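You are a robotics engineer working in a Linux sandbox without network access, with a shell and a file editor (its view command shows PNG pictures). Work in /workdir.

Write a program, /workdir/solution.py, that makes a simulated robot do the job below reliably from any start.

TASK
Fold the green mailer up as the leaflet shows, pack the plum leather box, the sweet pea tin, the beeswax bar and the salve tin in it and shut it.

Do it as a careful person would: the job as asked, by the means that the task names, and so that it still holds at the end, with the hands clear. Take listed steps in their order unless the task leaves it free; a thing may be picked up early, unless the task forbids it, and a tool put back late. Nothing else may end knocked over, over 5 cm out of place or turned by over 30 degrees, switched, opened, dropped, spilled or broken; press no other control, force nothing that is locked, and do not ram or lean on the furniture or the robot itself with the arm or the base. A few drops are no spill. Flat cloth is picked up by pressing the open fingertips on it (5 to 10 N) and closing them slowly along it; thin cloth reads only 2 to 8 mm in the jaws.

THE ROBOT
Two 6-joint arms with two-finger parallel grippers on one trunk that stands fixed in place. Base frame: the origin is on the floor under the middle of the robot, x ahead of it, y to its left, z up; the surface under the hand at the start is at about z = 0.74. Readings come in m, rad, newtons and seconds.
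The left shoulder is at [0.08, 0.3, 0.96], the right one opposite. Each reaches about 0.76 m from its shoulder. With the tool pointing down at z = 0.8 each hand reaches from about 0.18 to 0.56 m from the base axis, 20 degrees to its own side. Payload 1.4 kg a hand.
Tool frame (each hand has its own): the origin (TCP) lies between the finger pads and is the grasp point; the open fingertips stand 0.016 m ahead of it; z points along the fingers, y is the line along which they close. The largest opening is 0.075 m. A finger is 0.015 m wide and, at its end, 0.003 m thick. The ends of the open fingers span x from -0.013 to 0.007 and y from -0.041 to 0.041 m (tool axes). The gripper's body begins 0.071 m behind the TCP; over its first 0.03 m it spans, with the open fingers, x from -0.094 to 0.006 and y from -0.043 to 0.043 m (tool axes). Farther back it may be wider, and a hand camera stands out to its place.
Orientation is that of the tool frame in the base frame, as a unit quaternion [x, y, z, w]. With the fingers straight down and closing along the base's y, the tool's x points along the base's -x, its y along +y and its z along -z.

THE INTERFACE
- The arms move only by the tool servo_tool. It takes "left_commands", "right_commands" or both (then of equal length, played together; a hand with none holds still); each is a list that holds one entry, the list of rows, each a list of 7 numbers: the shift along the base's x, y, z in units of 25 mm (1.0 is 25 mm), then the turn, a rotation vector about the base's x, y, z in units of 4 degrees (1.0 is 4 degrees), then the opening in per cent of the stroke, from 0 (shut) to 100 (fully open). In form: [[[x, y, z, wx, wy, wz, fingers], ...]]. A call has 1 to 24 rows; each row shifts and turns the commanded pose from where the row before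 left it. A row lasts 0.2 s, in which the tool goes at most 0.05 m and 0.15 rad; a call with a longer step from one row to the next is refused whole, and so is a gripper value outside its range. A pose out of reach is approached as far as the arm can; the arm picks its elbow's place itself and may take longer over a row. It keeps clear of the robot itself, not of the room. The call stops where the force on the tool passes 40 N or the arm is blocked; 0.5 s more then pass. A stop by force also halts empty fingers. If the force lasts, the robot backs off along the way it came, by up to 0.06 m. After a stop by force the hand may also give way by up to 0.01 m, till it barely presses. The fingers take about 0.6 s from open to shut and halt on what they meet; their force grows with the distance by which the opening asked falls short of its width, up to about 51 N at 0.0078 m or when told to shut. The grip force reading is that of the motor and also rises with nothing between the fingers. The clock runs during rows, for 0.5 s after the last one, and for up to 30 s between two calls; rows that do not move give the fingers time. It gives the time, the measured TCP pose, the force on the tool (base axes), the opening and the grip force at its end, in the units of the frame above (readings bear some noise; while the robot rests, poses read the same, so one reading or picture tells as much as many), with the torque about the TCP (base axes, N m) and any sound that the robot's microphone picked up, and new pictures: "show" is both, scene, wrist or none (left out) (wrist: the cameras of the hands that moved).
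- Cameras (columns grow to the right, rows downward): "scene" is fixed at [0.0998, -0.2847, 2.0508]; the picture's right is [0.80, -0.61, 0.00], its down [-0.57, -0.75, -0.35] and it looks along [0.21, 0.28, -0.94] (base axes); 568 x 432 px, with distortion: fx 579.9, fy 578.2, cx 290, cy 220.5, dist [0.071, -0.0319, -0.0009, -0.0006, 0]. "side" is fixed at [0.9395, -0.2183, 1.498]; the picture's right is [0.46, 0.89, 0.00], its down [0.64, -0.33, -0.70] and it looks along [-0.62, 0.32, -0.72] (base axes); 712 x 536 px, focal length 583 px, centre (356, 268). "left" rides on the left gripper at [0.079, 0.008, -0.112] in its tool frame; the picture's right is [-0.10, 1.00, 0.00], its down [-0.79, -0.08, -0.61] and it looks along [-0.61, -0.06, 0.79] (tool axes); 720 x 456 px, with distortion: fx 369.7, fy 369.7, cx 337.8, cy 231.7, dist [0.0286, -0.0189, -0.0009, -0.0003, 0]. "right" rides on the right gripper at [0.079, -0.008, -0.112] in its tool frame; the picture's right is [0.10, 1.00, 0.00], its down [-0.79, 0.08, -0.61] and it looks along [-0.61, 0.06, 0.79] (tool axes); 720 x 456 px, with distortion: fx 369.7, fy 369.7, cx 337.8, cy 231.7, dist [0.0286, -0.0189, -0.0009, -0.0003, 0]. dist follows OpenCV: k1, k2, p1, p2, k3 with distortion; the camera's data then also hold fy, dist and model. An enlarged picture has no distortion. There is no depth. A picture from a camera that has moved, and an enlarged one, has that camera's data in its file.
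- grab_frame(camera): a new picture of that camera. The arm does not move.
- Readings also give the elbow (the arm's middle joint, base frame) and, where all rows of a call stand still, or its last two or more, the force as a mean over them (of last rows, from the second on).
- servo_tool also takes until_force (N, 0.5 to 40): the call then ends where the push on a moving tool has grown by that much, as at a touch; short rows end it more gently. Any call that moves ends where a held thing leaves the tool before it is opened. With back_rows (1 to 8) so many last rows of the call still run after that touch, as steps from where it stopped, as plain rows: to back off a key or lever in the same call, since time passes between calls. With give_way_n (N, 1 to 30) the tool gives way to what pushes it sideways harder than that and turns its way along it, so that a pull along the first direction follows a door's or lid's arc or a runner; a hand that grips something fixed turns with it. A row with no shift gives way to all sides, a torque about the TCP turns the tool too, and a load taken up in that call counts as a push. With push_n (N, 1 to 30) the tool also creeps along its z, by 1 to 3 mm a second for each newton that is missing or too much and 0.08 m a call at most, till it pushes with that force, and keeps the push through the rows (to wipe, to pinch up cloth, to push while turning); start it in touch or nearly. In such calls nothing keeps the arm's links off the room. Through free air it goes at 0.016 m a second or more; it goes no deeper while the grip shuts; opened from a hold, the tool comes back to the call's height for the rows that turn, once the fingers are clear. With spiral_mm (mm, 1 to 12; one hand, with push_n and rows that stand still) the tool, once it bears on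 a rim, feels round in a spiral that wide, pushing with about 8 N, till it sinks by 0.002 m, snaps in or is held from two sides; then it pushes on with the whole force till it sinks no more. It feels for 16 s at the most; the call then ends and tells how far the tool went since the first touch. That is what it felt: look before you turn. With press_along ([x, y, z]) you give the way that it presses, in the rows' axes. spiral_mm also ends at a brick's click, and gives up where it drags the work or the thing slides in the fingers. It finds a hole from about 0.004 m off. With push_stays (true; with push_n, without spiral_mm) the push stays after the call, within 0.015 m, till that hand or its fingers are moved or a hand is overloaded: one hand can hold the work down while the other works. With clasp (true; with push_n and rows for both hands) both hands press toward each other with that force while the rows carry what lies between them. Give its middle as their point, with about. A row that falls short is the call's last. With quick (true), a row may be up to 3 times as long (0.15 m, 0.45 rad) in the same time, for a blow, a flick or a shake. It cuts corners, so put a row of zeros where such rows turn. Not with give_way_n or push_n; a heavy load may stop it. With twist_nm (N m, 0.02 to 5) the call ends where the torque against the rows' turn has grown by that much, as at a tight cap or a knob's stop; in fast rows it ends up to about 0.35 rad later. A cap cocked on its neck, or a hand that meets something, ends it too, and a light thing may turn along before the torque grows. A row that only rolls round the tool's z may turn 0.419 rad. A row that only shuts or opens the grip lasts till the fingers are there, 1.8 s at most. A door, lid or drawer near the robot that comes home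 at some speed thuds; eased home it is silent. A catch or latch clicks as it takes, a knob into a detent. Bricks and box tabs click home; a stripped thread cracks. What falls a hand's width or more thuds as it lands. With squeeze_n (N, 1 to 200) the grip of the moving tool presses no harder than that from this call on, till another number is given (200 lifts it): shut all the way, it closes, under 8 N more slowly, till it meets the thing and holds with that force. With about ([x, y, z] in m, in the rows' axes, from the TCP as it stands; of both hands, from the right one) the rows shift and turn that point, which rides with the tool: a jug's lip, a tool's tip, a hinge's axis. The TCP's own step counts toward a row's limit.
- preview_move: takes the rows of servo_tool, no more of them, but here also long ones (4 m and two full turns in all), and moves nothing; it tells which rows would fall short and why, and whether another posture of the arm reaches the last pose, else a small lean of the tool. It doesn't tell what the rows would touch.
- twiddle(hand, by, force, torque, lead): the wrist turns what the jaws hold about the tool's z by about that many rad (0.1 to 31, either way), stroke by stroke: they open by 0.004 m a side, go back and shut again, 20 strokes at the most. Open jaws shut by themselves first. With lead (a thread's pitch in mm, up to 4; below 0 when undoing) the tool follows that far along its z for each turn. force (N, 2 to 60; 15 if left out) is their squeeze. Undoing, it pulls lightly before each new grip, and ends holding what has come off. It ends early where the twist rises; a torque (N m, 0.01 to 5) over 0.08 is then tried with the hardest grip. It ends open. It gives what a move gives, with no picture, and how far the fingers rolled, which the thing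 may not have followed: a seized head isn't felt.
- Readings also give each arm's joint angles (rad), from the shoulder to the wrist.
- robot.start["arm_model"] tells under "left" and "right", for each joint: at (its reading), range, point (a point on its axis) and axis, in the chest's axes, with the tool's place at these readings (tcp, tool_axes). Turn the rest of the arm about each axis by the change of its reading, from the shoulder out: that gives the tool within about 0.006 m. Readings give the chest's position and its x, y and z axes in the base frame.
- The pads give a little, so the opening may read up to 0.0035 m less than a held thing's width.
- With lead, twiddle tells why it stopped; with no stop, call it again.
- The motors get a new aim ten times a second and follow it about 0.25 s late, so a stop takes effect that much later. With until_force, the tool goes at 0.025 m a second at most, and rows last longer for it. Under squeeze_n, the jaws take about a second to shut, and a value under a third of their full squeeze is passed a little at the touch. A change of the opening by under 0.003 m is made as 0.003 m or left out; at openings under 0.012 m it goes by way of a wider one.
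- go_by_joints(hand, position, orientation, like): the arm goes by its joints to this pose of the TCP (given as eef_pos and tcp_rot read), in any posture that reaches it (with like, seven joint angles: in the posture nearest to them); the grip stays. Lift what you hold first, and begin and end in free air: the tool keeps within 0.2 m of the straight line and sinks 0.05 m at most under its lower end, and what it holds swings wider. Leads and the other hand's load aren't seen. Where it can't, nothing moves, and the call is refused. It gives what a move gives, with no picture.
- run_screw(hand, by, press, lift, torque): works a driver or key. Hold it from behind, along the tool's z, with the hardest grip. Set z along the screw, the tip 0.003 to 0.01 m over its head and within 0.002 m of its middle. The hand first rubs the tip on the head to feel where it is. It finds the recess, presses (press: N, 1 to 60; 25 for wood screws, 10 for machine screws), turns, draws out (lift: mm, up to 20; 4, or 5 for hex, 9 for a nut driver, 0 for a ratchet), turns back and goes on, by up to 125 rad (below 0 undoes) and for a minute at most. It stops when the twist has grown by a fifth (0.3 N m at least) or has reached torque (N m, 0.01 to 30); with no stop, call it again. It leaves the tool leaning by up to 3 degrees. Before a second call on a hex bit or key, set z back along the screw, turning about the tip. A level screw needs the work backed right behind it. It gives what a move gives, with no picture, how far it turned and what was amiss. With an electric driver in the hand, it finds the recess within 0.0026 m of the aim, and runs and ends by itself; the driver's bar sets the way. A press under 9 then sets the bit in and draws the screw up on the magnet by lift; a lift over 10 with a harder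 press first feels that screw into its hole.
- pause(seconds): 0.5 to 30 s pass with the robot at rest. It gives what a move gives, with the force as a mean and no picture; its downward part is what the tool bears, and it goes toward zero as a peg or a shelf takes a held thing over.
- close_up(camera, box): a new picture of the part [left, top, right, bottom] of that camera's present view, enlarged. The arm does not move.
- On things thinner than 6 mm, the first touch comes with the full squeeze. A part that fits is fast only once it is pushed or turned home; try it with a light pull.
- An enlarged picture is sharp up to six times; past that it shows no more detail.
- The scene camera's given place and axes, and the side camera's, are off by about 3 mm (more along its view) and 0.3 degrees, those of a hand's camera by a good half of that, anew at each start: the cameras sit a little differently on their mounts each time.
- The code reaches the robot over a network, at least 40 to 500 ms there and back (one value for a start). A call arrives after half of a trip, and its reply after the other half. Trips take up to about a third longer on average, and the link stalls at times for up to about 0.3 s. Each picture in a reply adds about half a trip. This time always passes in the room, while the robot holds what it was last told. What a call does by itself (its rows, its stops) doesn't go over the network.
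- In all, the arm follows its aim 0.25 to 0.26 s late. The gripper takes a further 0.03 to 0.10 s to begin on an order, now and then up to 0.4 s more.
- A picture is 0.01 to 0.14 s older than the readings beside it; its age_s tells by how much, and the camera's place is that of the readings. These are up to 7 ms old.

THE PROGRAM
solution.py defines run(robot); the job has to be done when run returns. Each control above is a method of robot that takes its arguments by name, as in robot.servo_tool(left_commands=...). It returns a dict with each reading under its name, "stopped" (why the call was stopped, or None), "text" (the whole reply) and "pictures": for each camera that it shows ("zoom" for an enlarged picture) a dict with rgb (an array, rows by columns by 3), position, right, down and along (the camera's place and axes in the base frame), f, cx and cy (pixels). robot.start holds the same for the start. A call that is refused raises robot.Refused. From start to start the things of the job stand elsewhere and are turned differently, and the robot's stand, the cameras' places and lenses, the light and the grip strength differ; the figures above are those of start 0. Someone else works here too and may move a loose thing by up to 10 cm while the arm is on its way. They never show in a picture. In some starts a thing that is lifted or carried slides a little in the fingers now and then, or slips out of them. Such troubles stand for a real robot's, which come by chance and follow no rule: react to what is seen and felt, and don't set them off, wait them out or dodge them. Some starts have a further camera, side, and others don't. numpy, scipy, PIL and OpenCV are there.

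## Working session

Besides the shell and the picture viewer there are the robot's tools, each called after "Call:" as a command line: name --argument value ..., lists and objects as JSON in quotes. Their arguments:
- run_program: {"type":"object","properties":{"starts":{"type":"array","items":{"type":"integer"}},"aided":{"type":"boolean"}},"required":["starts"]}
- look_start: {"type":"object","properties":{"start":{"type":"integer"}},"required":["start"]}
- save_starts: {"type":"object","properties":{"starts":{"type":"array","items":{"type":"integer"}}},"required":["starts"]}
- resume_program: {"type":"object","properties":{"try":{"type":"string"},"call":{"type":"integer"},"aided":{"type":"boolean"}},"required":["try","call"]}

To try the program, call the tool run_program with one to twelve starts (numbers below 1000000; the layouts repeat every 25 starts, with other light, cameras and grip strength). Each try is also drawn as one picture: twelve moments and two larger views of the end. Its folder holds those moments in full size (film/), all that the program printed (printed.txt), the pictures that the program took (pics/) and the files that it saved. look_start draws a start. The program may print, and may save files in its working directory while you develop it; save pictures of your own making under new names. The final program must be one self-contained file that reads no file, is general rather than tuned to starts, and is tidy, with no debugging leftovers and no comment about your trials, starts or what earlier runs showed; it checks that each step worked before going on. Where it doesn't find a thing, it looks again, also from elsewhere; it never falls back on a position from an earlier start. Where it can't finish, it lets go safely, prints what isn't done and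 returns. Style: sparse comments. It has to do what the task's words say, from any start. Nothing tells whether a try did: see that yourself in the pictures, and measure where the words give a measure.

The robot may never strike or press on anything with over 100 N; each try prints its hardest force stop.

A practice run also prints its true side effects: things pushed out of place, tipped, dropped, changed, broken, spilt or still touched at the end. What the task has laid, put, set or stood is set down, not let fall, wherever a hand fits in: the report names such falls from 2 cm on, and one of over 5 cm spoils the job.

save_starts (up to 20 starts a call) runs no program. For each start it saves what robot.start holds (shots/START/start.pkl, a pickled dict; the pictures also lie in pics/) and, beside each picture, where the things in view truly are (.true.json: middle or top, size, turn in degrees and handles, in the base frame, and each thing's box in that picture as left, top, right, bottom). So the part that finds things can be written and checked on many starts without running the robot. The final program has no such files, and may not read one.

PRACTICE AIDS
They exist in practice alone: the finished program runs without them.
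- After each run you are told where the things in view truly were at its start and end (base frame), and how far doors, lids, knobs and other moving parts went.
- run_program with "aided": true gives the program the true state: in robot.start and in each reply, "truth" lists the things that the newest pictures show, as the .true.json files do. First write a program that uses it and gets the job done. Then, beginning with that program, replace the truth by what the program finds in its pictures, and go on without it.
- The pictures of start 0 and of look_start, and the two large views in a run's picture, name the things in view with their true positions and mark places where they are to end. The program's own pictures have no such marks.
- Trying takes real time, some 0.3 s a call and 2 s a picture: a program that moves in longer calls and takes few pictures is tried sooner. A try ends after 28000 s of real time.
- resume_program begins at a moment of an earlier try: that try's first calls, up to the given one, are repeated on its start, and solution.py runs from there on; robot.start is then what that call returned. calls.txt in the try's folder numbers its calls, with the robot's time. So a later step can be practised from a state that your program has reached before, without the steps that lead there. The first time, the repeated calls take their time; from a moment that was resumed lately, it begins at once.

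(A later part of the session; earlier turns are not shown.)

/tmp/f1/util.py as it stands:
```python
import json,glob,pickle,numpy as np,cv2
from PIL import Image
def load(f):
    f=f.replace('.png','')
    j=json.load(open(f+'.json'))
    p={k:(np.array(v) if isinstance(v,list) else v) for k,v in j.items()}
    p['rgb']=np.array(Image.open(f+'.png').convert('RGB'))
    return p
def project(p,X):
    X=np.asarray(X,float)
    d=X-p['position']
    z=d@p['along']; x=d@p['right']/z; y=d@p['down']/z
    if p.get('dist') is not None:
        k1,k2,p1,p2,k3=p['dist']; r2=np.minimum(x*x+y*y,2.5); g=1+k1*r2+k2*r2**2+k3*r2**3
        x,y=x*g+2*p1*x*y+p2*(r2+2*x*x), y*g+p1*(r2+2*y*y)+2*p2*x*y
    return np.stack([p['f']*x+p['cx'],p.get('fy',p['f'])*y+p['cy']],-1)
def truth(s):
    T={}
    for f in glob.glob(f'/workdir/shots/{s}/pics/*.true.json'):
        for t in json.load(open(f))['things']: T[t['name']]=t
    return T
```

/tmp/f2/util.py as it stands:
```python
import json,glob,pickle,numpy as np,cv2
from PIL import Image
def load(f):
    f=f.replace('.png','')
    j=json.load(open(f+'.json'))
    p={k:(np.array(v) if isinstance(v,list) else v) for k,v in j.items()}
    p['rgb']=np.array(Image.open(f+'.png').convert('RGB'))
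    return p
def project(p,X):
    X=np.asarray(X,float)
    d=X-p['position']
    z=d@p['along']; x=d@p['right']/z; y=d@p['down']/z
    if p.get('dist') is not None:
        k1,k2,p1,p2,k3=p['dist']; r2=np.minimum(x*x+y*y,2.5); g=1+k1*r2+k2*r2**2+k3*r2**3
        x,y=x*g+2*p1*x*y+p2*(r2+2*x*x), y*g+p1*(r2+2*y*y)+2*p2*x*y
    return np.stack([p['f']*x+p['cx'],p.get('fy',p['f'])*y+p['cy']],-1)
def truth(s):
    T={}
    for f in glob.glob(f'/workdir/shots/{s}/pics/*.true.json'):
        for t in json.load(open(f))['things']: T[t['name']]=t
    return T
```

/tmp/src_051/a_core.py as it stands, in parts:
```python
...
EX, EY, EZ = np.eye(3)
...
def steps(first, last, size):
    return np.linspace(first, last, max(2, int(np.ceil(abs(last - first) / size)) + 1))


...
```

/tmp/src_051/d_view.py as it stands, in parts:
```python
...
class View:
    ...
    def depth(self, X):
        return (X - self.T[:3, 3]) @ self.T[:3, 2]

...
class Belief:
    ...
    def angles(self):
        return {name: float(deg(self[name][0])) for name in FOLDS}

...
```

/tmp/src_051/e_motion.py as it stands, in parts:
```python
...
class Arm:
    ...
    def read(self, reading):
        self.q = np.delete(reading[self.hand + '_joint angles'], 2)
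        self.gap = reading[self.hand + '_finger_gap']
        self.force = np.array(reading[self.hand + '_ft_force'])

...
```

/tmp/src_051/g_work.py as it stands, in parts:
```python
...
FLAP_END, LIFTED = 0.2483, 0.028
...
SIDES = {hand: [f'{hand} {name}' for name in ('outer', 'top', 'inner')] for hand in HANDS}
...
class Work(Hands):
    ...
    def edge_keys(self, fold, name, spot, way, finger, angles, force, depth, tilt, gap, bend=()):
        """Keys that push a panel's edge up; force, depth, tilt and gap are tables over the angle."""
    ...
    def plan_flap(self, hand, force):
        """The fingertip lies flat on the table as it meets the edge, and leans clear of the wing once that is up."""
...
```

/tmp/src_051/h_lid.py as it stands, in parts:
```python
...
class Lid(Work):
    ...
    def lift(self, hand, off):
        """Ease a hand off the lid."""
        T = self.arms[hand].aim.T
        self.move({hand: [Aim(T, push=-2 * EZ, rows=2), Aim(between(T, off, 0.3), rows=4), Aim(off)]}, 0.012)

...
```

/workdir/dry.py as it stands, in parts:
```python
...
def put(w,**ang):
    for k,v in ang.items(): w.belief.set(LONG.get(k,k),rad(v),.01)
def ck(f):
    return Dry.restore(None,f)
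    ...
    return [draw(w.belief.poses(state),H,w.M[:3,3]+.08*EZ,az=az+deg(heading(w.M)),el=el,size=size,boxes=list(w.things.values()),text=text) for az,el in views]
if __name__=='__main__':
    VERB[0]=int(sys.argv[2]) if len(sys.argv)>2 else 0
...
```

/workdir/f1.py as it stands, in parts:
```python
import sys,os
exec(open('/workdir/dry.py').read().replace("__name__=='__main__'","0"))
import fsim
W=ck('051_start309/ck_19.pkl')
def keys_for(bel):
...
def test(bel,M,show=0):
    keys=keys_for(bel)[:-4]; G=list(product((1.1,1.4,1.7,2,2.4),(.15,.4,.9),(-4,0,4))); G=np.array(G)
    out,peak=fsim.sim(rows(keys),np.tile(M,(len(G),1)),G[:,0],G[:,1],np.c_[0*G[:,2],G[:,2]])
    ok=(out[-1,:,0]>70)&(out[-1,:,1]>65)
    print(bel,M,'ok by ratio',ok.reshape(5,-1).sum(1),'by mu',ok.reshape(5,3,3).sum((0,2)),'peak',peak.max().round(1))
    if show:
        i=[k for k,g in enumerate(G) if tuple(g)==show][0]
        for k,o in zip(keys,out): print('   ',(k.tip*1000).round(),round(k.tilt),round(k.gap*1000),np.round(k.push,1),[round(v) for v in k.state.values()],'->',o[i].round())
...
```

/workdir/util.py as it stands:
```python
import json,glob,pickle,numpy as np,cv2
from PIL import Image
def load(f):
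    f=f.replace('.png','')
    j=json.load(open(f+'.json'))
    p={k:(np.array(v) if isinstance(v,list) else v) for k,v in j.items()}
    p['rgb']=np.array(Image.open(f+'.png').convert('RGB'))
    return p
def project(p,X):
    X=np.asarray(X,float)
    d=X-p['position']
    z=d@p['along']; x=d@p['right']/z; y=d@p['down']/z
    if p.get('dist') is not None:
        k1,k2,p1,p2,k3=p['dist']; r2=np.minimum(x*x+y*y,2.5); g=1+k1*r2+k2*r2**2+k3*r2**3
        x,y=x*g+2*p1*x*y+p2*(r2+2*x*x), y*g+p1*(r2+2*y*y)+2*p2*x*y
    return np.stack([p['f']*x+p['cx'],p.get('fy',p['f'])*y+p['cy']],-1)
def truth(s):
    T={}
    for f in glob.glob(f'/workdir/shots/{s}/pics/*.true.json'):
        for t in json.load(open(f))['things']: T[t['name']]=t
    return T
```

```bash
cd /workdir; cat lifts.py; python3 lifts.py 051; cat rolls.py; python3 rolls.py 051 2>&1 | tail -40
```

```text
import sys,re,glob,os
for d in sorted(glob.glob(f'runs/{sys.argv[1]}_start*')):
    L=open(d+'/log.txt').read().split('\nSTEP ')
    side=bool(glob.glob(d+'/pics/*side*'))
    for i,b in enumerate(L):
        m=re.match(r'\d+ lift the (\w+) side (\d)',b)
        if not m: continue
        H=m[1][0].upper()
        def ang(l): return ' '.join((re.search(H+k+r':(\S+)',l) or [0,'0'])[1] for k in('outer','top','inner'))
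        ls=b.split('\n'); k=[j for j,l in enumerate(ls) if 'miss' in l]
        mid=[l for l in ls if 'MID' in l]; look=[l for l in ls if 'LOOK' in l]
        nxt=[l for l in L[i+1].split('\n') if 'LOOK' in l] if i+1<len(L) else []
        f=[l for l in ls if 'force' in l]
        print(d[-3:],'S' if side else '-',H,m[2],re.search(r'e\[.*\] F\[.*?\]',ls[k[0]-1])[0].replace(' ','') if k else 'nomiss','| mid',ang(mid[0]) if mid else '',re.search(r'\[.*?\]',f[0])[0] if f else '','| look',ang(look[-1]),'| next',ang(nxt[0]) if nxt else '',L[i+1][3:22] if i+1<len(L) else '')
302 S R 1 e[0,-1,-3]F[-4,-6,2] | mid 0 52(1) 13(0) [-0.1  1.3  0.4] | look 0?(13) 52?(4) 13?(2) | next 0?(13) 22(3) 0(2) fold the right side
302 S L 1 e[0,1,-1]F[-4,5,3] | mid 46(-1) 44(1) 14(1) [ 0.1 -1.3  0.1] | look 46?(17) 44?(11) 14?(9) | next 46?(17) 19(12) 2(8) fold the left side 
303 S R 1 e[-6,-3,-1]F[-5,-8,4] | mid 41(-0) 49(2) 12(1) [ 0.1  1.5 -0.3] | look 41?(14) 49?(12) 12?(8) | next 41?(14) 20(13) 0(7) fold the right side
303 S L 1 e[-1,8,-1]F[-1,9,7] | mid 36(-1) 52(3) 13(1) [-0.4 -1.5  0.9] | look 36?(12) 52?(12) 13?(9) | next 36?(11) 22(13) 0(8) fold the left side 
306 S R 1 e[-4,-5,-1]F[-5,-7,2] | mid 0 53(1) 14(0) [-0.2  1.5 -0.1] | look 1?(12) 53?(11) 14?(10) | next 1?(11) 22(13) -0(8) fold the right side
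306 S L 1 e[-3,7,-3]F[0,8,6] | mid 37(-0) 50(2) 13(1) [ 0.1 -1.5 -0.4] | look 37?(11) 50?(12) 13?(10) | next 37?(11) 21(13) -0(8) fold the left side 
307 S L 1 e[-3,2,0]F[-4,6,4] | mid 0 0 0 [0.1 0.  0.3] | look 0 0?(2) 0 | next 0 -0(2) 0 lift the left side 
307 S L 2 e[-1,0,-1]F[-5,7,4] | mid 40(-0) 50(2) 14(-1) [ 0.5 -1.6 -0.8] | look 40?(14) 50?(11) 14?(7) | next 40?(13) 21(14) 0(6) fold the left side 
307 S R 1 e[-4,-4,-1]F[-4,-6,4] | mid 32(0) 61(1) 14(-0) [-0.6  1.1  1.1] | look 32?(11) 61?(12) 14?(12) | next 32?(10) 27(14) -0(12) fold the right side
309 S L 1 e[-2,0,0]F[-3,5,3] | mid 44(-0) 43(1) 14(-0) [ 0.1 -1.8 -0.6] | look 44?(15) 43?(10) 14?(7) | next 44?(14) 43?(13) 14?(5) take a new hold 1 p
309 S R 1 e[1,0,-1]F[-4,-6,2] | mid 1 0 0 [-0.4 -0.5  1.2] | look 1?(2) 0?(12) 0?(10) | next 1?(2) 22(12) -1(8) fold the right side
314 S L 1 e[-2,3,-1]F[-5,6,3] | mid 0 48(2) 14(1) [-0.2 -1.6 -0.3] | look 0?(14) 48?(10) 14?(8) | next 0?(13) 20(12) 0(8) fold the left side 
314 S R 1 e[-1,0,-2]F[-5,-6,2] | mid 40(-1) 54(3) 13(0) [-0.4  1.1  0.8] | look 40?(14) 54?(13) 13?(10) | next 40?(13) 24(15) 1(10) fold the right side
316 S L 1 e[0,0,0]F[-3,4,3] | mid 54(-0) 29(1) 11(1) [-0.3 -1.7 -0.6] | look 54?(22) 29?(6) 11?(5) | next 54?(22) 11(7) 1(4) fold the left side 
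316 S R 1 e[-3,-3,-2]F[-5,-6,3] | mid 1 55(1) 13(1) [0.2 1.5 0. ] | look 1?(12) 55?(14) 13?(10) | next 1?(11) 24(15) -0(9) fold the right side
318 S R 1 e[-2,-3,-1]F[-4,-6,3] | mid 0 1 1 [-0.4 -0.3  0.6] | look 0 1? 1? | next 1 0 0 lift the right side
318 S R 2 e[-4,-2,-1]F[-4,-8,3] | mid 1 50(2) 12(-0) [ 0.2  1.5 -0.3] | look 1?(13) 50?(13) 12?(8) | next 1?(13) 21(15) 0(6) fold the right side
318 S L 1 e[0,2,-2]F[-4,5,3] | mid 42(0) 50(0) 12(0) [ 0.2 -1.5 -0.2] | look 42?(14) 50?(12) 12?(10) | next 42?(14) 22(14) 0(8) fold the left side 
319 S L 1 e[0,1,0]F[-4,6,4] | mid 43(-0) 47(1) 14(1) [-1.  -1.4  0.8] | look 43?(16) 47?(12) 14?(8) | next 43?(15) 20(13) 0(7) fold the left side 
319 S R 1 e[-2,-5,-1]F[-1,-6,6] | mid 1 53(1) 12(1) [0.1 1.3 0.3] | look 1?(14) 53?(14) 12?(10) | next 1?(13) 25(15) 0(9) fold the right side
321 S L 1 e[-4,2,-2]F[-6,6,4] | mid 38(-0) 52(1) 14(1) [-0.5 -1.1  0.6] | look 38?(12) 52?(12) 14?(9) | next 38?(11) 22(13) -0(8) fold the left side 
321 S R 1 e[-2,-4,-1]F[-2,-6,5] | mid 1 0 0 [ 0.1  0.2 -0.1] | look 1? 0?(10) -0?(9) | next 0 21(10) -2(8) lift the right side
321 S R 2 nomiss | mid 0 21(10) -2(8) [-0.4  0.2  0.7] | look -0?(3) 21?(17) -2?(12) | next -0?(3) 32(18) -1(11) fold the right side
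321 S R 3 nomiss | mid 2(-11) 25(20) -2(34) [ 0.2 -0.2  0.1] | look 2? 25?(8) -2?(18) | next 2? 25(10) -2(14) fold the right side
324 S R 1 e[-3,-4,0]F[-5,-7,3] | mid 0 1 0 [ 0.2  1.5 -0.6] | look 0?(10) 1?(4) 0?(5) | next 0?(11) 27(5) -1(7) fold the right side
import sys,re,glob,os
for d in sorted(glob.glob('runs/05[01]_start*')):
    L=open(d+'/log.txt').read().split('\nSTEP ')
    out=[]
    for i,b in enumerate(L):
        m=re.match(r'\d+ fold the (\w+) side (\d)',b)
        if not m or int(m[2])>2: continue
        H=m[1][0].upper()
        def ang(l): return ','.join((re.search(H+k+r':([-\d?]+)',l) or [0,'0'])[1] for k in('outer','top','inner'))
        ls=b.split('\n'); k=[j for j,l in enumerate(ls) if 'MID' in l]
        if k: out.append(f"{H}{m[2]} {re.search(r'e(\[.*?\])',ls[k[0]-1])[1].replace(' ','')} {ang(ls[k[0]])} n{len(k)}")
    print(d[-3:],' | '.join(out))
200 L1 [0,-6,1] 85,90,22 n6 | R1 [2,8,2] 85,90,20 n6
201 R1 [-2,8,0] 86,90,24 n6 | L1 [3,-7,2] 86,91,20 n6
204 L1 [0,37,-11] 21,71,8 n4 | L2 [-11,16,-15] 6,132,7 n4
205 R1 [1,6,1] 86,90,20 n6 | L1 [-1,-6,-1] 86,92,21 n6
208 L1 [0,-6,0] 87,93,21 n6 | R1 [3,6,2] 85,92,16 n6
210 L1 [1,-6,1] 86,91,21 n6 | R1 [-1,4,2] 87,94,18 n8
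211 L1 [1,-7,2] 85,90,21 n6 | R1 [1,7,1] 86,92,17 n6
213 L1 [0,-8,2] 84,88,22 n6 | R1 [3,6,4] 84,88,21 n6
215 L1 [1,-5,1] 88,98,16 n6 | R1 [2,-2,10] 74,75,37 n8
217 R1 [-3,7,-1] 88,98,16 n6 | L1 [0,-8,1] 88,95,16 n6
220 L1 [1,-4,0] 88,98,17 n6 | R1 [1,6,2] 87,95,16 n6
223 R1 [-4,2,-3] 89,98,23 n6 | L1 [2,-8,3] 85,89,21 n6
302 R1 [1,8,0] 87,95,15 n6 | L1 [2,-9,3] 84,88,22 n6
303 R1 [-2,4,-2] 89,98,21 n6 | L1 [3,-7,3] 85,90,21 n6
306 R1 [1,5,4] 83,87,24 n6 | L1 [2,-6,4] 84,89,20 n6
307 L1 [1,-6,3] 86,92,18 n8 | R1 [2,9,5] 78,70,44 n6
309 L1 [4,-7,4] 85,90,21 n6 | R1 [-21,-9,-22] 2,30,-1 n4 | R2 [-8,-13,-12] 7,127,10 n4
312 
314 L1 [0,-7,2] 86,92,21 n6 | R1 [0,7,1] 87,93,20 n6
316 L1 [3,-6,5] 84,91,17 n6 | R1 [2,7,4] 84,90,18 n6
318 R1 [-2,6,0] 87,94,19 n6 | L1 [3,-7,0] 86,91,20 n6
319 L1 [1,-4,-2] 88,98,18 n6 | R1 [-2,7,-1] 88,98,15 n6
321 L1 [2,-6,1] 86,91,21 n6 | R1 [-22,-10,-18] 2,35,-1 n4 | R2 [-19,-11,-18] 2,26,-1 n4
324 R1 [-16,-15,-18] 5,41,-0 n4 | R2 [-10,-19,-16] 4,126,9 n4
```

```bash
cd /workdir; cat > fsim.py <<'EOF'
"""2D quasi-static flap + one finger (pad or back). u outward, z up (mm)."""
import numpy as np
from itertools import product
rad=np.radians
L=np.array([68.,7,65]); H=108.2
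BACK=([0,25,50,70],[3,6,16,23]); PAD=([0,70],[0,0])
def pts(a):
    c=np.cumsum(rad(a),-1); d=np.stack([np.cos(c),np.sin(c)],-1)
    P=np.concatenate([np.zeros_like(d[...,:1,:]),np.cumsum(d*L[:,None],-2)],-2)+(H,0)
    return P,d
def cr(a,b): return a[...,0]*b[...,1]-a[...,1]*b[...,0]
def sim(keys,M,ratio,mu,bias,prof=BACK,n=160,scale=1,flat=False,inner=1.5):
    """keys rows: u,z (pad-side tip), tilt, fu, fz"""
    S,TH=prof
    M=np.maximum(np.array(M,float),12); a=.58*(M-12); N=len(a); keys=np.array(keys,float)
    Y=np.stack([ratio,np.ones(N),inner*np.ones(N)],1)*123*np.reshape(scale,(-1,1))/np.sqrt(ratio)[:,None]
    off=np.array((1 if flat else 14,0))
    p=keys[0,:2]+off+bias*(not flat); br=np.zeros((4,N)); out=[]; prev=np.r_[keys[0,:2]+off,keys[0,2],0,0]; last=[None]*4; peak=np.zeros(N)
    if flat: p[:,1]=-2.5
    for i0,key in enumerate(keys):
        m=int(n*max(1,np.linalg.norm(key[:2]-prev[:2])/6))
        for k in range(m):
            c=prev+(key-prev)*(k+1)/m; t=rad(c[2]); up=np.array([np.sin(t),np.cos(t)]); inw=np.array([-np.cos(t),np.sin(t)])
            P,d=pts(a); tau=np.zeros((N,3)); F=np.zeros((N,2)); tip=p+TH[0]*inw
            C=[]
            for j in (3,1):
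                r=P[:,j]-p; s=r@up; w=r@inw; th=np.interp(s,S,TH); sl=(np.interp(s+2,S,TH)-np.interp(s-2,S,TH))/4
                nrm=(inw-sl[:,None]*up)/np.hypot(1,sl)[:,None]; pen=np.where((s>0)&(w>th-4)&(s<85),np.minimum(th-w,3*s),0)
                C.append((P[:,j],nrm,pen,j,s))
            for j in (2,0):
                r=tip-P[:,j]; s=(r*d[:,j]).sum(1); h=cr(d[:,j],r); nrm=np.stack([-d[:,j,1],d[:,j,0]],1)
                pen=np.where((s>0)&(s<L[j])&(h<3),np.minimum(h,L[j]-s),0); C.append((tip,nrm,pen,j+1,s))
            for i,(X,nrm,pen,j,s) in enumerate(C):
                fn=3*np.maximum(pen,0); tan=np.stack([-nrm[:,1],nrm[:,0]],1)
                ds=0 if last[i] is None else s-last[i]; last[i]=s
                sg=np.sign((tan*(up if i<2 else -d[:,j-1])).sum(1))
                br[i]=np.clip(br[i]-2*ds*sg,-mu*fn,mu*fn); f=fn[:,None]*nrm+br[i][:,None]*tan
                F-=f
                for q in range(j): tau[:,q]+=cr(X-P[:,q],f)
            M=np.maximum(M,a); rest=.58*(M-12)
            tau-=Y*(.75+M/400)*(a-rest)/(M-rest); tau[:,0]+=-6*np.cos(rad(a[:,0]))+40*np.maximum(-a[:,0],0)
            a=a+np.clip(tau*(.0006,.002,.002),-.1,.1)*1.5
            cc=c[:2]-(0,2.5*flat)
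            p=p+.05*(F+.25*(cc+bias*(min(1,max(i0-1+k/m,0)/2) if flat else 1)-p)+c[3:]); p[:,1]=np.maximum(p[:,1],-2.5 if flat else 1); peak=np.maximum(peak,np.linalg.norm(F,axis=1))
        prev=key; out.append(np.c_[a,p-key[:2],M[:,:2],C[0][4]])
    return np.array(out),peak
EOF
cat > f2.py <<'EOF'
import sys,os
exec(open('/workdir/dry.py').read().replace("__name__=='__main__'","0"))
import fsim
W=ck('051_start309/ck_19.pkl')
def keys_for(bel,fn):
    put(W,Router=bel[0],Rtop=bel[1],Rinner=bel[2]); got=[]
    W.plan_across=lambda hand,way,f,keys,*a,**k: got.extend(keys)
    fn(); del W.plan_across
    return got
def rows(keys): return [(*(k.tip*1000),k.tilt,*k.push) for k in keys]
G=np.array(list(product((1.0,1.2,1.4,1.6,1.8,2.1),(.5,.8,1.2),(-5,0,5),(-4,4),(.8,1.2))))
def test(R,M,prof=fsim.PAD,flat=False,show=0,need=30,mus=1):
    out,peak=fsim.sim(R,np.tile(M,(len(G),1)),G[:,0],G[:,1]*mus,G[:,2:4],prof,scale=G[:,4],flat=flat)
    ok=(out[-1,:,5]>need).reshape(6,3,3,2,2)
    print(M,'ok by ratio',ok.sum((1,2,3,4)),'mu',ok.sum((0,2,3,4)),'u',ok.sum((0,1,3,4)),'z',ok.sum((0,1,2,4)),'scale',ok.sum((0,1,2,3)),'peak',peak.max().round(1))
    print('     median outer',np.median(out[-1,:,5].reshape(6,-1),1).round(),'top',np.median(out[-1,:,6].reshape(6,-1),1).round(),'max top',out[-1,:,6].reshape(6,-1).max(1).round())
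    if show:
        i=[k for k,g in enumerate(G) if tuple(g)==show][0]
        for k,o in zip(R,out): print('   ',np.round(k,1),'->',o[i].round())
if __name__=='__main__':
    R=rows(keys_for((0,0,0),lambda:W.plan_flap('right',5)))
    test(R,(0,0,0),flat=True,show=(1.4,.8,0,4,1.2))
EOF
export OMP_NUM_THREADS=1; time python3 f2.py
```

```text
(0, 0, 0) ok by ratio [36 36 36 36 36 36] mu [72 72 72] u [72 72 72] z [108 108] scale [108 108] peak 5.5
     median outer [57. 50. 46. 44. 41. 40.] top [36. 42. 45. 49. 51. 52.] max top [52. 54. 56. 59. 63. 65.]
    [248.3   0.    6.   -5.    0. ] -> [-0.  0.  0. -2. -2. 12. 12.  2.]
    [247.3  17.4   6.   -5.   -0.4] -> [ 2.  5.  3. -2. -5. 12. 12.  3.]
    [242.4  38.6   6.   -4.6  -0.7] -> [ 7. 11.  7. -2. -3. 12. 12.  3.]
    [230.4  62.3   6.   -4.   -1.2] -> [10. 26.  8. -4. -4. 12. 26.  3.]
    [214.2  82.    6.   -3.5  -1. ] -> [14. 38.  9. -5. -6. 14. 39.  2.]
    [194.1  98.    6.   -2.9  -0.9] -> [25. 39.  9. -3. -4. 25. 39.  4.]
    [172.6 109.9   6.   -2.3  -0.7] -> [35. 39.  9.  1. -5. 35. 39.  5.]
    [146.5 117.8   6.   -1.7  -0.5] -> [48. 39.  8.  2. -1. 48. 39.  5.]
real	0m3.759s
user	0m3.517s
sys	0m0.117s
```

```bash
cd /workdir; sed -i 's/inner=1.5/inner=1.03/' fsim.py; sed -i 's/(.5,.8,1.2),(-5,0,5),(-4,4)/(.3,.5,.9),(-7,0,7),(-6,6)/' f2.py; export OMP_NUM_THREADS=1; python3 f2.py; for s in 309 321 324; do echo == $s; awk '/^STEP.*lift the right side 1/{f=1} /^STEP.*fold the right side 1/{f=0} f' runs/051_start$s/log.txt | cut -c1-230 | head -24; done
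```

```text
(0, 0, 0) ok by ratio [36 36 36 36 34 28] mu [68 68 70] u [64 72 70] z [104 102] scale [102 104] peak 5.9
     median outer [59. 52. 48. 45. 36. 34.] top [27. 31. 34. 37. 41. 40.] max top [40. 41. 44. 48. 54. 52.]
== 309
STEP 18 lift the right side 1 place [ 0.39  -0.009  2.253] left side
CHECKPOINT 18 258 t=405.1 18:18:19 cpu 80
   across right 0 4.0 (((-0.016), 0), -1, (0, 24, 4.0))
259 413s r [-45, -230, 62] e[-29, -1, 24] F[-5, 1, 0] g60  
260 414s r [-18, -231, 34] e[-2, -1, -4] F[-4, 0, 1] g60  
   LOOK [113, 102] 261 414s dM [0.9, -1.1] -0.1  Lbe:90 Lfe:90(86) Linner:90 Louter:90 Ltop:91 Lwing:1 Rbe:75? Rfe:86? Router:1 back:88 front:87?
262 416s r [-18, -231, 8] e[-2, -2, -4] F[-2, 0, 2] g60  
263 417s r [-17, -229, 10] e[-1, 0, -1] F[0, 2, -2] g60  
264 418s r [-15, -229, 3] e[1, 0, 0] F[2, 2, 7] g60  
265 419s r [-15, -218, 2] e[1, 0, -1] F[-4, -6, 2] g61  
   miss [ 0.7  0.3 -0.6]
266 424s r [-16, -107, 120] e[0, 9, -1] F[-4, -3, 0] g60  
   MID 267 424s dM [0.9, -1.1] -0.1  Lbe:90 Lfe:90(86) Linner:90 Louter:90 Ltop:91 Lwing:1 Rbe:76 Rfe:86 Router:1 back:88 front:87?
      force right [-0.4 -0.5  1.2] ff [-0.   1.7 -0.5]
268 426s r [-16, -127, 148] e[-1, 3, -2] F[0, 1, -3] g60  
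   LOOK [542, 488] 272 426s dM [1.6, -1.6] -0.3  Lbe:90 Lfe:90(86) Linner:90 Louter:90 Ltop:91 Lwing:1 Rbe:76? Rfe:86 Rinner:0?(10) Router:1?(2) Rtop:0?(12) back:88 front:87
== 321
STEP 14 lift the right side 1 place [ 0.396 -0.014  2.626] left side
CHECKPOINT 14 216 t=336.3 18:14:12 cpu 67
   across right 1 4.0 (((-0.016), 0), -1, (0, 24, 4.0))
217 344s r [-48, -225, 66] e[-32, 4, 28] F[-5, 0, 0] g60  
218 346s r [-18, -231, 38] e[-2, -1, -1] F[-3, 0, 1] g60  
   LOOK [118, 109] 219 346s dM [0.4, -4.0] 0.5  Lbe:90(87) Lfe:90(88) Linner:90 Louter:90 Ltop:90 Lwing:1 Rbe:73? Rfe:85? Router:1 back:88 front:88? lid:1?
220 348s r [-18, -230, 11] e[-2, -1, 0] F[-1, -1, 2] g60  
221 349s r [-19, -230, 2] e[-3, -1, -1] F[0, 1, 5] g60  
222 350s r [-19, -223, 2] e[-2, -4, -1] F[-2, -6, 5] g60  
   miss [-2.5 -4.4 -0.8]
223 355s r [-20, -114, 121] e[-1, 7, 1] F[-3, -3, 0] g60  
   MID 224 355s dM [0.4, -4.0] 0.5  Lbe:90(87) Lfe:90(88) Linner:90 Louter:90 Ltop:90 Lwing:1 Rbe:73 Rfe:85 Router:1 back:88 front:88? lid:1?
      force right [ 0.1  0.2 -0.1] ff [ 0.   1.7 -0.5]
225 357s r [-19, -134, 152] e[-1, 1, 2] F[2, 1, -2] g60  
   LOOK [589, 534] 229 357s dM [0.5, -5.0] 0.3  Lbe:90(87) Lfe:90(88) Linner:90 Louter:90 Ltop:90 Lwing:1 Rbe:73? Rfe:85 Rinner:-0?(9) Router:1? Rtop:0?(10) back:88 front:89 lid:1?
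   spot plum leather box left 0.0 [89, 88, 0, 61]
   spot plum leather box right 0.06 [83, 108, 0, 21]
   spot plum leather box scene 0.29 [-2, 6, 0, 0]
   spot plum leather box side 0.75 [-1, 7, 0, 0]
   spot salve tin left 0.0 [-35, 78, 0, 3]
   spot salve tin right -0.06 [-4, 15, 0, 3]
   spot salve tin scene 0.73 [-2, 5, 0, 3]
STEP 15 lift the right side 2 place [ 0.396 -0.014  2.661] left side
CHECKPOINT 15 233 t=356.8 18:16:28 cpu 71
== 324
STEP 12 lift the right side 1 place [ 0.388  0.027 -7.247] left ears
CHECKPOINT 12 194 t=358.9 18:15:39 cpu 62
   across right 1 4.0 (((-0.016), 0), -1, (0, 24, 4.0))
195 370s r [-18, -231, 38] e[-2, -2, 0] F[1, -1, -3] g60  
   LOOK [118, 108] 196 370s dM [-0.8, -2.1] 0.2  Lbe:79(82) Lfe:86(89) Linner:1? Ltop:1? Lwing:1 Rbe:91? Rfe:77? Rtop:1 back:88 front:88
197 372s r [-17, -230, 10] e[-1, -1, -1] F[-1, 1, 2] g60  
198 374s r [-20, -232, 4] e[-4, -2, 1] F[0, 0, 8] g60  
199 376s r [-19, -223, 4] e[-3, -4, 0] F[-5, -7, 3] g61  
   miss [-2.9 -4.2  0.5]
200 381s r [-18, -118, 123] e[1, 3, 1] F[-3, -4, 0] g60  
   MID 201 381s dM [-1.8, -2.3] 0.2 tilt1 Lbe:79(82) Lfe:86(89) Linner:1? Louter:1(-1) Ltop:1? Lwing:1 Rbe:91 Rfe:77 Rtop:1 back:89 front:87
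      force right [ 0.2  1.5 -0.6] ff [-0.   1.7 -0.5]
202 383s r [-20, -136, 152] e[-1, -1, 1] F[-1, 0, -3] g60  
   LOOK [679, 505] 206 383s dM [-0.9, -3.1] 0.1  Lbe:79(81) Lfe:86(88) Linner:1? Ltop:1 Lwing:1 Rbe:91? Rfe:77 Rinner:0?(5) Router:0?(10) Rtop:1?(4) back:89 front:88Traceback (most recent call last):
  File "/workdir/f2.py", line 22, in <module>
    test(R,(0,0,0),flat=True,show=(1.4,.8,0,4,1.2))
    ~~~~^^^^^^^^^^^^^^^^^^^^^^^^^^^^^^^^^^^^^^^^^^^
  File "/workdir/f2.py", line 18, in test
    i=[k for k,g in enumerate(G) if tuple(g)==show][0]
      ~~~~~~~~~~~~~~~~~~~~~~~~~~~~~~~~~~~~~~~~~~~~~^^^
IndexError: list index out of range
```

```bash
cd /workdir; sed -i 's/(1.0,1.2,1.4,1.6,1.8,2.1)/(1.0,1.4,1.8,2.1,2.4,2.8)/' f2.py; cat > f3.py <<'EOF'
from f2 import *
def edge(st):
    P,_=fsim.pts(np.array(st,float)); return P[3]
def K(states,force,tilt,depth,lift=None,back=0):
    R=[]
    for i,st in enumerate(states):
        u,z=edge(st); t=np.radians(tilt[i]); need=68*1.8*(.75+st[0]/400)*min(st[0]/12,1) 
        lf=max((need-force[i]*z)/max(u-108,10),-.3*force[i]) if lift is None else lift[i]
        d=min(depth[i],(z-(8 if depth[0] else 0))/np.cos(t)) if depth[0] else depth[i]
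        R.append((u-d*np.sin(t)+back*(3+.107*d),z-d*np.cos(t),tilt[i],-force[i],lf))
    return R
if __name__=='__main__':
    R=rows(keys_for((0,0,0),lambda:W.plan_flap('right',5)))
    print('now'); test(R,(0,0,0),flat=True)
    S0=[(0,0,0),(4,3,3),(9,7,7),(16,13,11),(24,19,11),(33,24,11),(44,24,11),(56,24,11)]
    S1=[(0,0,0),(3,4,4),(6,12,10),(9,28,12),(16,40,13),(28,42,13),(42,42,13),(56,40,13)]
    F0=[5,5,4.6,4,3.5,2.9,2.3,1.7]; D=[0,0,0,1.8,3.8,6,9,12]
    for name,S,F,T in (('tilt',S0,F0,[6,6,12,20,24,24,20,14]),('natural',S1,F0,[6]*8),('both',S1,F0,[6,6,12,20,24,24,20,14]),('both soft',S1,[5,5,4,3,2.5,2,1.7,1.4],[6,6,12,20,24,24,20,14])):
        print(name); test(K(S,F,T,D),(0,0,0),flat=True)
EOF
export OMP_NUM_THREADS=1; python3 f3.py
```

```text
now
(0, 0, 0) ok by ratio [36 36 34 28 20  3] mu [49 53 55] u [46 55 56] z [85 72] scale [82 75] peak 5.9
     median outer [59. 48. 36. 34. 31. 13.] top [27. 34. 41. 40. 42. 41.] max top [40. 44. 54. 52. 49. 49.]
tilt
(0, 0, 0) ok by ratio [36 36 36 24 13  2] mu [47 47 53] u [42 50 55] z [65 82] scale [75 72] peak 6.0
     median outer [65. 58. 50. 36. 24. 14.] top [12. 23. 33. 44. 45. 43.] max top [34. 36. 43. 61. 58. 56.]
natural
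(0, 0, 0) ok by ratio [36 36 30 14 10  0] mu [41 41 44] u [34 45 47] z [51 75] scale [60 66] peak 6.5
     median outer [65. 53. 43. 25. 21. 15.] top [36. 41. 50. 52. 49. 48.] max top [43. 52. 64. 61. 59. 58.]
both
(0, 0, 0) ok by ratio [36 36 36 26  6  0] mu [41 46 53] u [48 46 46] z [77 63] scale [69 71] peak 6.5
     median outer [75. 67. 56. 37. 16. 12.] top [17. 29. 41. 55. 56. 53.] max top [36. 41. 53. 67. 68. 65.]
both soft
(0, 0, 0) ok by ratio [36 36 36 28 11  1] mu [45 48 55] u [47 46 55] z [75 73] scale [72 76] peak 5.9
     median outer [74. 67. 55. 40. 17. 12.] top [13. 26. 42. 52. 53. 49.] max top [35. 44. 60. 67. 66. 62.]
```

```bash
cd /workdir; cat > f4.py <<'EOF'
from f3 import *
def tipon(st,r,tilt,prof=fsim.BACK,floor=8):
    """pad-side tip when the finger lies against the flap, its tip about r from the top crease"""
    P,d=fsim.pts(np.array(st,float)); t=np.radians(tilt); up=np.array([np.sin(t),np.cos(t)]); inw=np.array([-np.cos(t),np.sin(t)])
    p=P[2]+r*d[2]; p[1]=max(p[1],floor)
    X=P[2]+np.linspace(0,65,66)[:,None]*d[2]
    for du in np.arange(-60,80,.5):
        q=p+(du,0); s=(X-q)@up; w=(X-q)@inw
        if not np.any((s>0)&(w<np.interp(s,*prof))): return q
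def KB(tab,prof=fsim.BACK):
    return [(*tipon(st,r,tilt,prof),tilt,fu,fz) for st,r,tilt,fu,fz in tab]
MS=[(0,52,0),(0,62,0),(0,38,0),(30,50,13)]
if __name__=='__main__':
    for T in (20,35):
        S=[(0,22,0),(3,26,3),(8,32,8),(16,38,11),(28,40,12),(42,40,12),(56,40,12),(66,40,12)]
        R=K(S,[1,1.5,2,2,2,1.8,1.5,1.3],[T,T,T,T,T,T*.8,T*.6,T*.5],[20]*8,[.5,1,1,1,.8,.5,0,0])
        print('pad',T)
        for M in MS[:2]: test(R,M)
    for T in (40,50,58):
        tab=[((0,22,0),0,T,-.5,0),((0,32,6),0,T,-1.5,.5),((0,44,10),0,T,-2,.8),((5,50,10),10,T,-2,1.2),((15,48,8),20,T-5,-2,1.2),((30,42,6),28,max(T-20,20),-2,.8),((48,36,5),40,15,-1.7,.2),((66,32,5),56,11,-1.3,0)]
        R=KB(tab); print('back',T)
        for M in MS: test(R,M,fsim.BACK,mus=.7,show=(1.8,.5,0,6,1.2) if M==MS[0] and T==50 else 0,need=45)
EOF
export OMP_NUM_THREADS=1; python3 f4.py
```

```text
pad 20
(0, 52, 0) ok by ratio [36 36 35 21  7  1] mu [38 42 56] u [47 43 46] z [73 63] scale [65 71] peak 4.8
     median outer [75. 68. 58. 45. 15. 12.] top [52. 52. 59. 62. 64. 63.] max top [52. 52. 70. 73. 74. 76.]
(0, 62, 0) ok by ratio [36 36 30 15  4  0] mu [33 38 50] u [42 37 42] z [64 57] scale [57 64] peak 4.6
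     median outer [69. 60. 51. 18. 12. 12.] top [62. 62. 63. 65. 67. 67.] max top [62. 63. 73. 75. 75. 75.]
pad 35
(0, 52, 0) ok by ratio [36 36 36 33 23  9] mu [52 57 64] u [63 58 52] z [97 76] scale [83 90] peak 3.5
     median outer [76. 70. 61. 54. 45. 12.] top [52. 52. 57. 63. 65. 67.] max top [52. 52. 70. 72. 74. 76.]
(0, 62, 0) ok by ratio [36 36 36 31 21  6] mu [52 55 59] u [63 53 50] z [93 73] scale [78 88] peak 3.4
     median outer [71. 63. 55. 51. 43. 12.] top [62. 62. 64. 65. 69. 70.] max top [62. 63. 73. 74. 76. 77.]
back 40
(0, 52, 0) ok by ratio [36 32 11  4  1  0] mu [23 24 37] u [31 31 22] z [49 35] scale [41 43] peak 10.2
     median outer [61. 53. 39. 31. 24. 16.] top [52. 52. 56. 61. 64. 67.] max top [52. 52. 68. 69. 71. 74.]
(0, 62, 0) ok by ratio [34 15  2  0  0  0] mu [13 16 22] u [22 17 12] z [33 18] scale [25 26] peak 10.7
     median outer [54. 44. 29. 21. 16. 12.] top [62. 62. 63. 67. 69. 71.] max top [62. 64. 69. 72. 75. 77.]
(0, 38, 0) ok by ratio [35 36 25  8  4  0] mu [28 35 45] u [42 36 30] z [54 54] scale [51 57] peak 14.3
     median outer [67. 63. 51. 37. 27. 20.] top [38. 38. 44. 53. 60. 62.] max top [38. 41. 64. 68. 67. 70.]
(30, 50, 13) ok by ratio [36 34 16  4  1  0] mu [24 28 39] u [35 32 24] z [53 38] scale [45 46] peak 9.9
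     median outer [61. 54. 43. 34. 30. 30.] top [50. 50. 53. 58. 60. 63.] max top [50. 50. 59. 64. 68. 69.]
back 50
(0, 52, 0) ok by ratio [36 32 11  3  0  0] mu [22 24 36] u [28 32 22] z [46 36] scale [41 41] peak 10.4
     median outer [61. 53. 40. 31. 24. 18.] top [52. 52. 55. 61. 64. 67.] max top [52. 52. 65. 71. 72. 72.]
    [229.7   8.   50.   -0.5   0. ] -> [ 0. 24.  0.  2.  6. 12. 52. 18.]
    [210.1   8.   50.   -1.5   0.5] -> [ 3. 32.  4.  0.  7. 12. 52. 38.]
    [188.7   8.   50.   -2.    0.8] -> [ 6. 40.  7. -1.  8. 12. 52. 56.]
    [187.2  20.7  50.   -2.    1.2] -> [12. 39.  5. -2.  2. 12. 52. 56.]
    [186.6  42.7  45.   -2.    1.2] -> [22. 36.  4. -2.  1. 22. 52. 46.]
    [178.1  68.   30.   -2.    0.8] -> [29. 43.  7. -1.  3. 29. 52. 31.]
    [158.1  97.5  15.   -1.7   0.2] -> [36. 51. 11.  1.  3. 36. 52.  9.]
    [125.3 123.6  11.   -1.3   0. ] -> [ 14.  24.   0.  -3.   4.  37.  54. -44.]
(0, 62, 0) ok by ratio [34 15  0  1  0  0] mu [13 16 21] u [21 17 12] z [32 18] scale [25 25] peak 10.4
     median outer [54. 44. 29. 21. 15. 12.] top [62. 62. 64. 67. 69. 71.] max top [62. 62. 69. 73. 74. 75.]
(0, 38, 0) ok by ratio [30 31 27 17  6  1] mu [28 33 51] u [23 47 42] z [67 45] scale [56 56] peak 14.2
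     median outer [65. 61. 54. 43. 35. 24.] top [38. 38. 38. 50. 55. 61.] max top [38. 38. 55. 68. 69. 69.]
(30, 50, 13) ok by ratio [36 34 11  3  0  0] mu [22 27 35] u [28 32 24] z [47 37] scale [41 43] peak 10.4
     median outer [61. 54. 41. 31. 30. 30.] top [50. 50. 53. 57. 60. 62.] max top [50. 50. 60. 63. 65. 66.]
back 58
(0, 52, 0) ok by ratio [36 32 11  3  0  0] mu [22 24 36] u [28 32 22] z [46 36] scale [41 41] peak 10.4
     median outer [61. 53. 40. 29. 23. 18.] top [52. 52. 56. 62. 64. 67.] max top [52. 52. 63. 69. 71. 72.]
(0, 62, 0) ok by ratio [34 15  1  1  0  0] mu [13 16 22] u [22 17 12] z [33 18] scale [25 26] peak 10.4
     median outer [54. 44. 30. 20. 17. 12.] top [62. 62. 63. 66. 69. 71.] max top [62. 62. 68. 71. 73. 74.]
(0, 38, 0) ok by ratio [30 30 29 17  7  2] mu [30 35 50] u [24 49 42] z [72 43] scale [58 57] peak 15.0
     median outer [65. 61. 54. 43. 36. 27.] top [38. 38. 38. 50. 55. 60.] max top [38. 38. 50. 66. 68. 69.]
(30, 50, 13) ok by ratio [36 34 11  3  0  0] mu [22 27 35] u [28 32 24] z [47 37] scale [41 43] peak 10.4
     median outer [61. 54. 41. 31. 30. 30.] top [50. 50. 53. 57. 59. 62.] max top [50. 50. 59. 63. 65. 66.]
```

```bash
cd /workdir; cat > f5.py <<'EOF'
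from f3 import *
def gen(bel,angles,force,depth,tilt):
    put(W,Router=bel[0],Rtop=bel[1],Rinner=bel[2]); outer,top,inner=SIDES['right']; way=-EY
    return rows(W.edge_keys(outer,inner,FLAP_END*way,way,1,angles(bel[0]),force,depth,tilt,([0],[60]),(top,inner)))
if __name__=='__main__':
  for name,f,d,t in (('A',((0,16,35,66),(2,2.5,2.2,1.4)),([0],[18]),((30,66),(34,18))),('B',((0,16,35,66),(2,3.2,2.8,1.5)),([0],[18]),((30,66),(34,18))),('C',((0,16,35,66),(2,3.2,2.8,1.5)),([0],[18]),((30,66),(26,14))),('D',((0,16,35,66),(2,3.2,2.8,1.5)),([0],[18]),((30,66),(40,24)))):
    print(name)
    for bel,M in (((0,22,0),(0,52,0)),((9,6,0),(0,60,0))):
        test(gen(bel,lambda a:steps(a,64,8),f,d,t),M)
EOF
export OMP_NUM_THREADS=1; python3 f5.py
```

```text
A
(0, 52, 0) ok by ratio [36 36 30 19  7  1] mu [35 42 52] u [50 42 37] z [76 53] scale [61 68] peak 4.2
     median outer [62. 55. 47. 33. 12. 12.] top [52. 52. 52. 57. 60. 61.] max top [52. 52. 65. 68. 69. 69.]
(0, 60, 0) ok by ratio [36 36 27 13  5  0] mu [34 38 45] u [45 38 34] z [71 46] scale [55 62] peak 4.1
     median outer [57. 50. 39. 18. 12. 12.] top [60. 60. 60. 61. 62. 62.] max top [60. 61. 68. 69. 70. 71.]
B
(0, 52, 0) ok by ratio [36 36 32 21 10  1] mu [37 44 55] u [53 44 39] z [78 58] scale [64 72] peak 3.8
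     median outer [62. 56. 50. 37. 13. 12.] top [52. 52. 53. 59. 62. 63.] max top [52. 52. 64. 68. 70. 71.]
(0, 60, 0) ok by ratio [36 36 27 16  7  0] mu [36 40 46] u [49 40 33] z [75 47] scale [59 63] peak 4.0
     median outer [58. 52. 40. 24. 12. 12.] top [60. 60. 60. 62. 64. 64.] max top [60. 60. 69. 70. 71. 73.]
C
(0, 52, 0) ok by ratio [36 36 28 14  6  1] mu [31 37 53] u [46 40 35] z [69 52] scale [56 65] peak 4.7
     median outer [62. 55. 48. 23. 13. 12.] top [52. 52. 52. 57. 60. 62.] max top [52. 52. 65. 69. 69. 69.]
(0, 60, 0) ok by ratio [36 36 25  8  2  0] mu [30 33 44] u [40 34 33] z [60 47] scale [48 59] peak 4.6
     median outer [57. 50. 38. 15. 12. 12.] top [60. 60. 60. 62. 63. 63.] max top [60. 60. 69. 70. 70. 71.]
D
(0, 52, 0) ok by ratio [36 36 34 29 19  5] mu [49 52 58] u [62 53 44] z [92 67] scale [76 83] peak 3.6
     median outer [63. 57. 51. 44. 37. 12.] top [52. 52. 53. 59. 63. 64.] max top [52. 52. 64. 68. 70. 72.]
(0, 60, 0) ok by ratio [36 36 32 26 14  4] mu [47 49 52] u [58 52 38] z [88 60] scale [68 80] peak 3.6
     median outer [58. 52. 47. 40. 17. 12.] top [60. 60. 60. 62. 65. 65.] max top [60. 60. 69. 70. 71. 73.]
```

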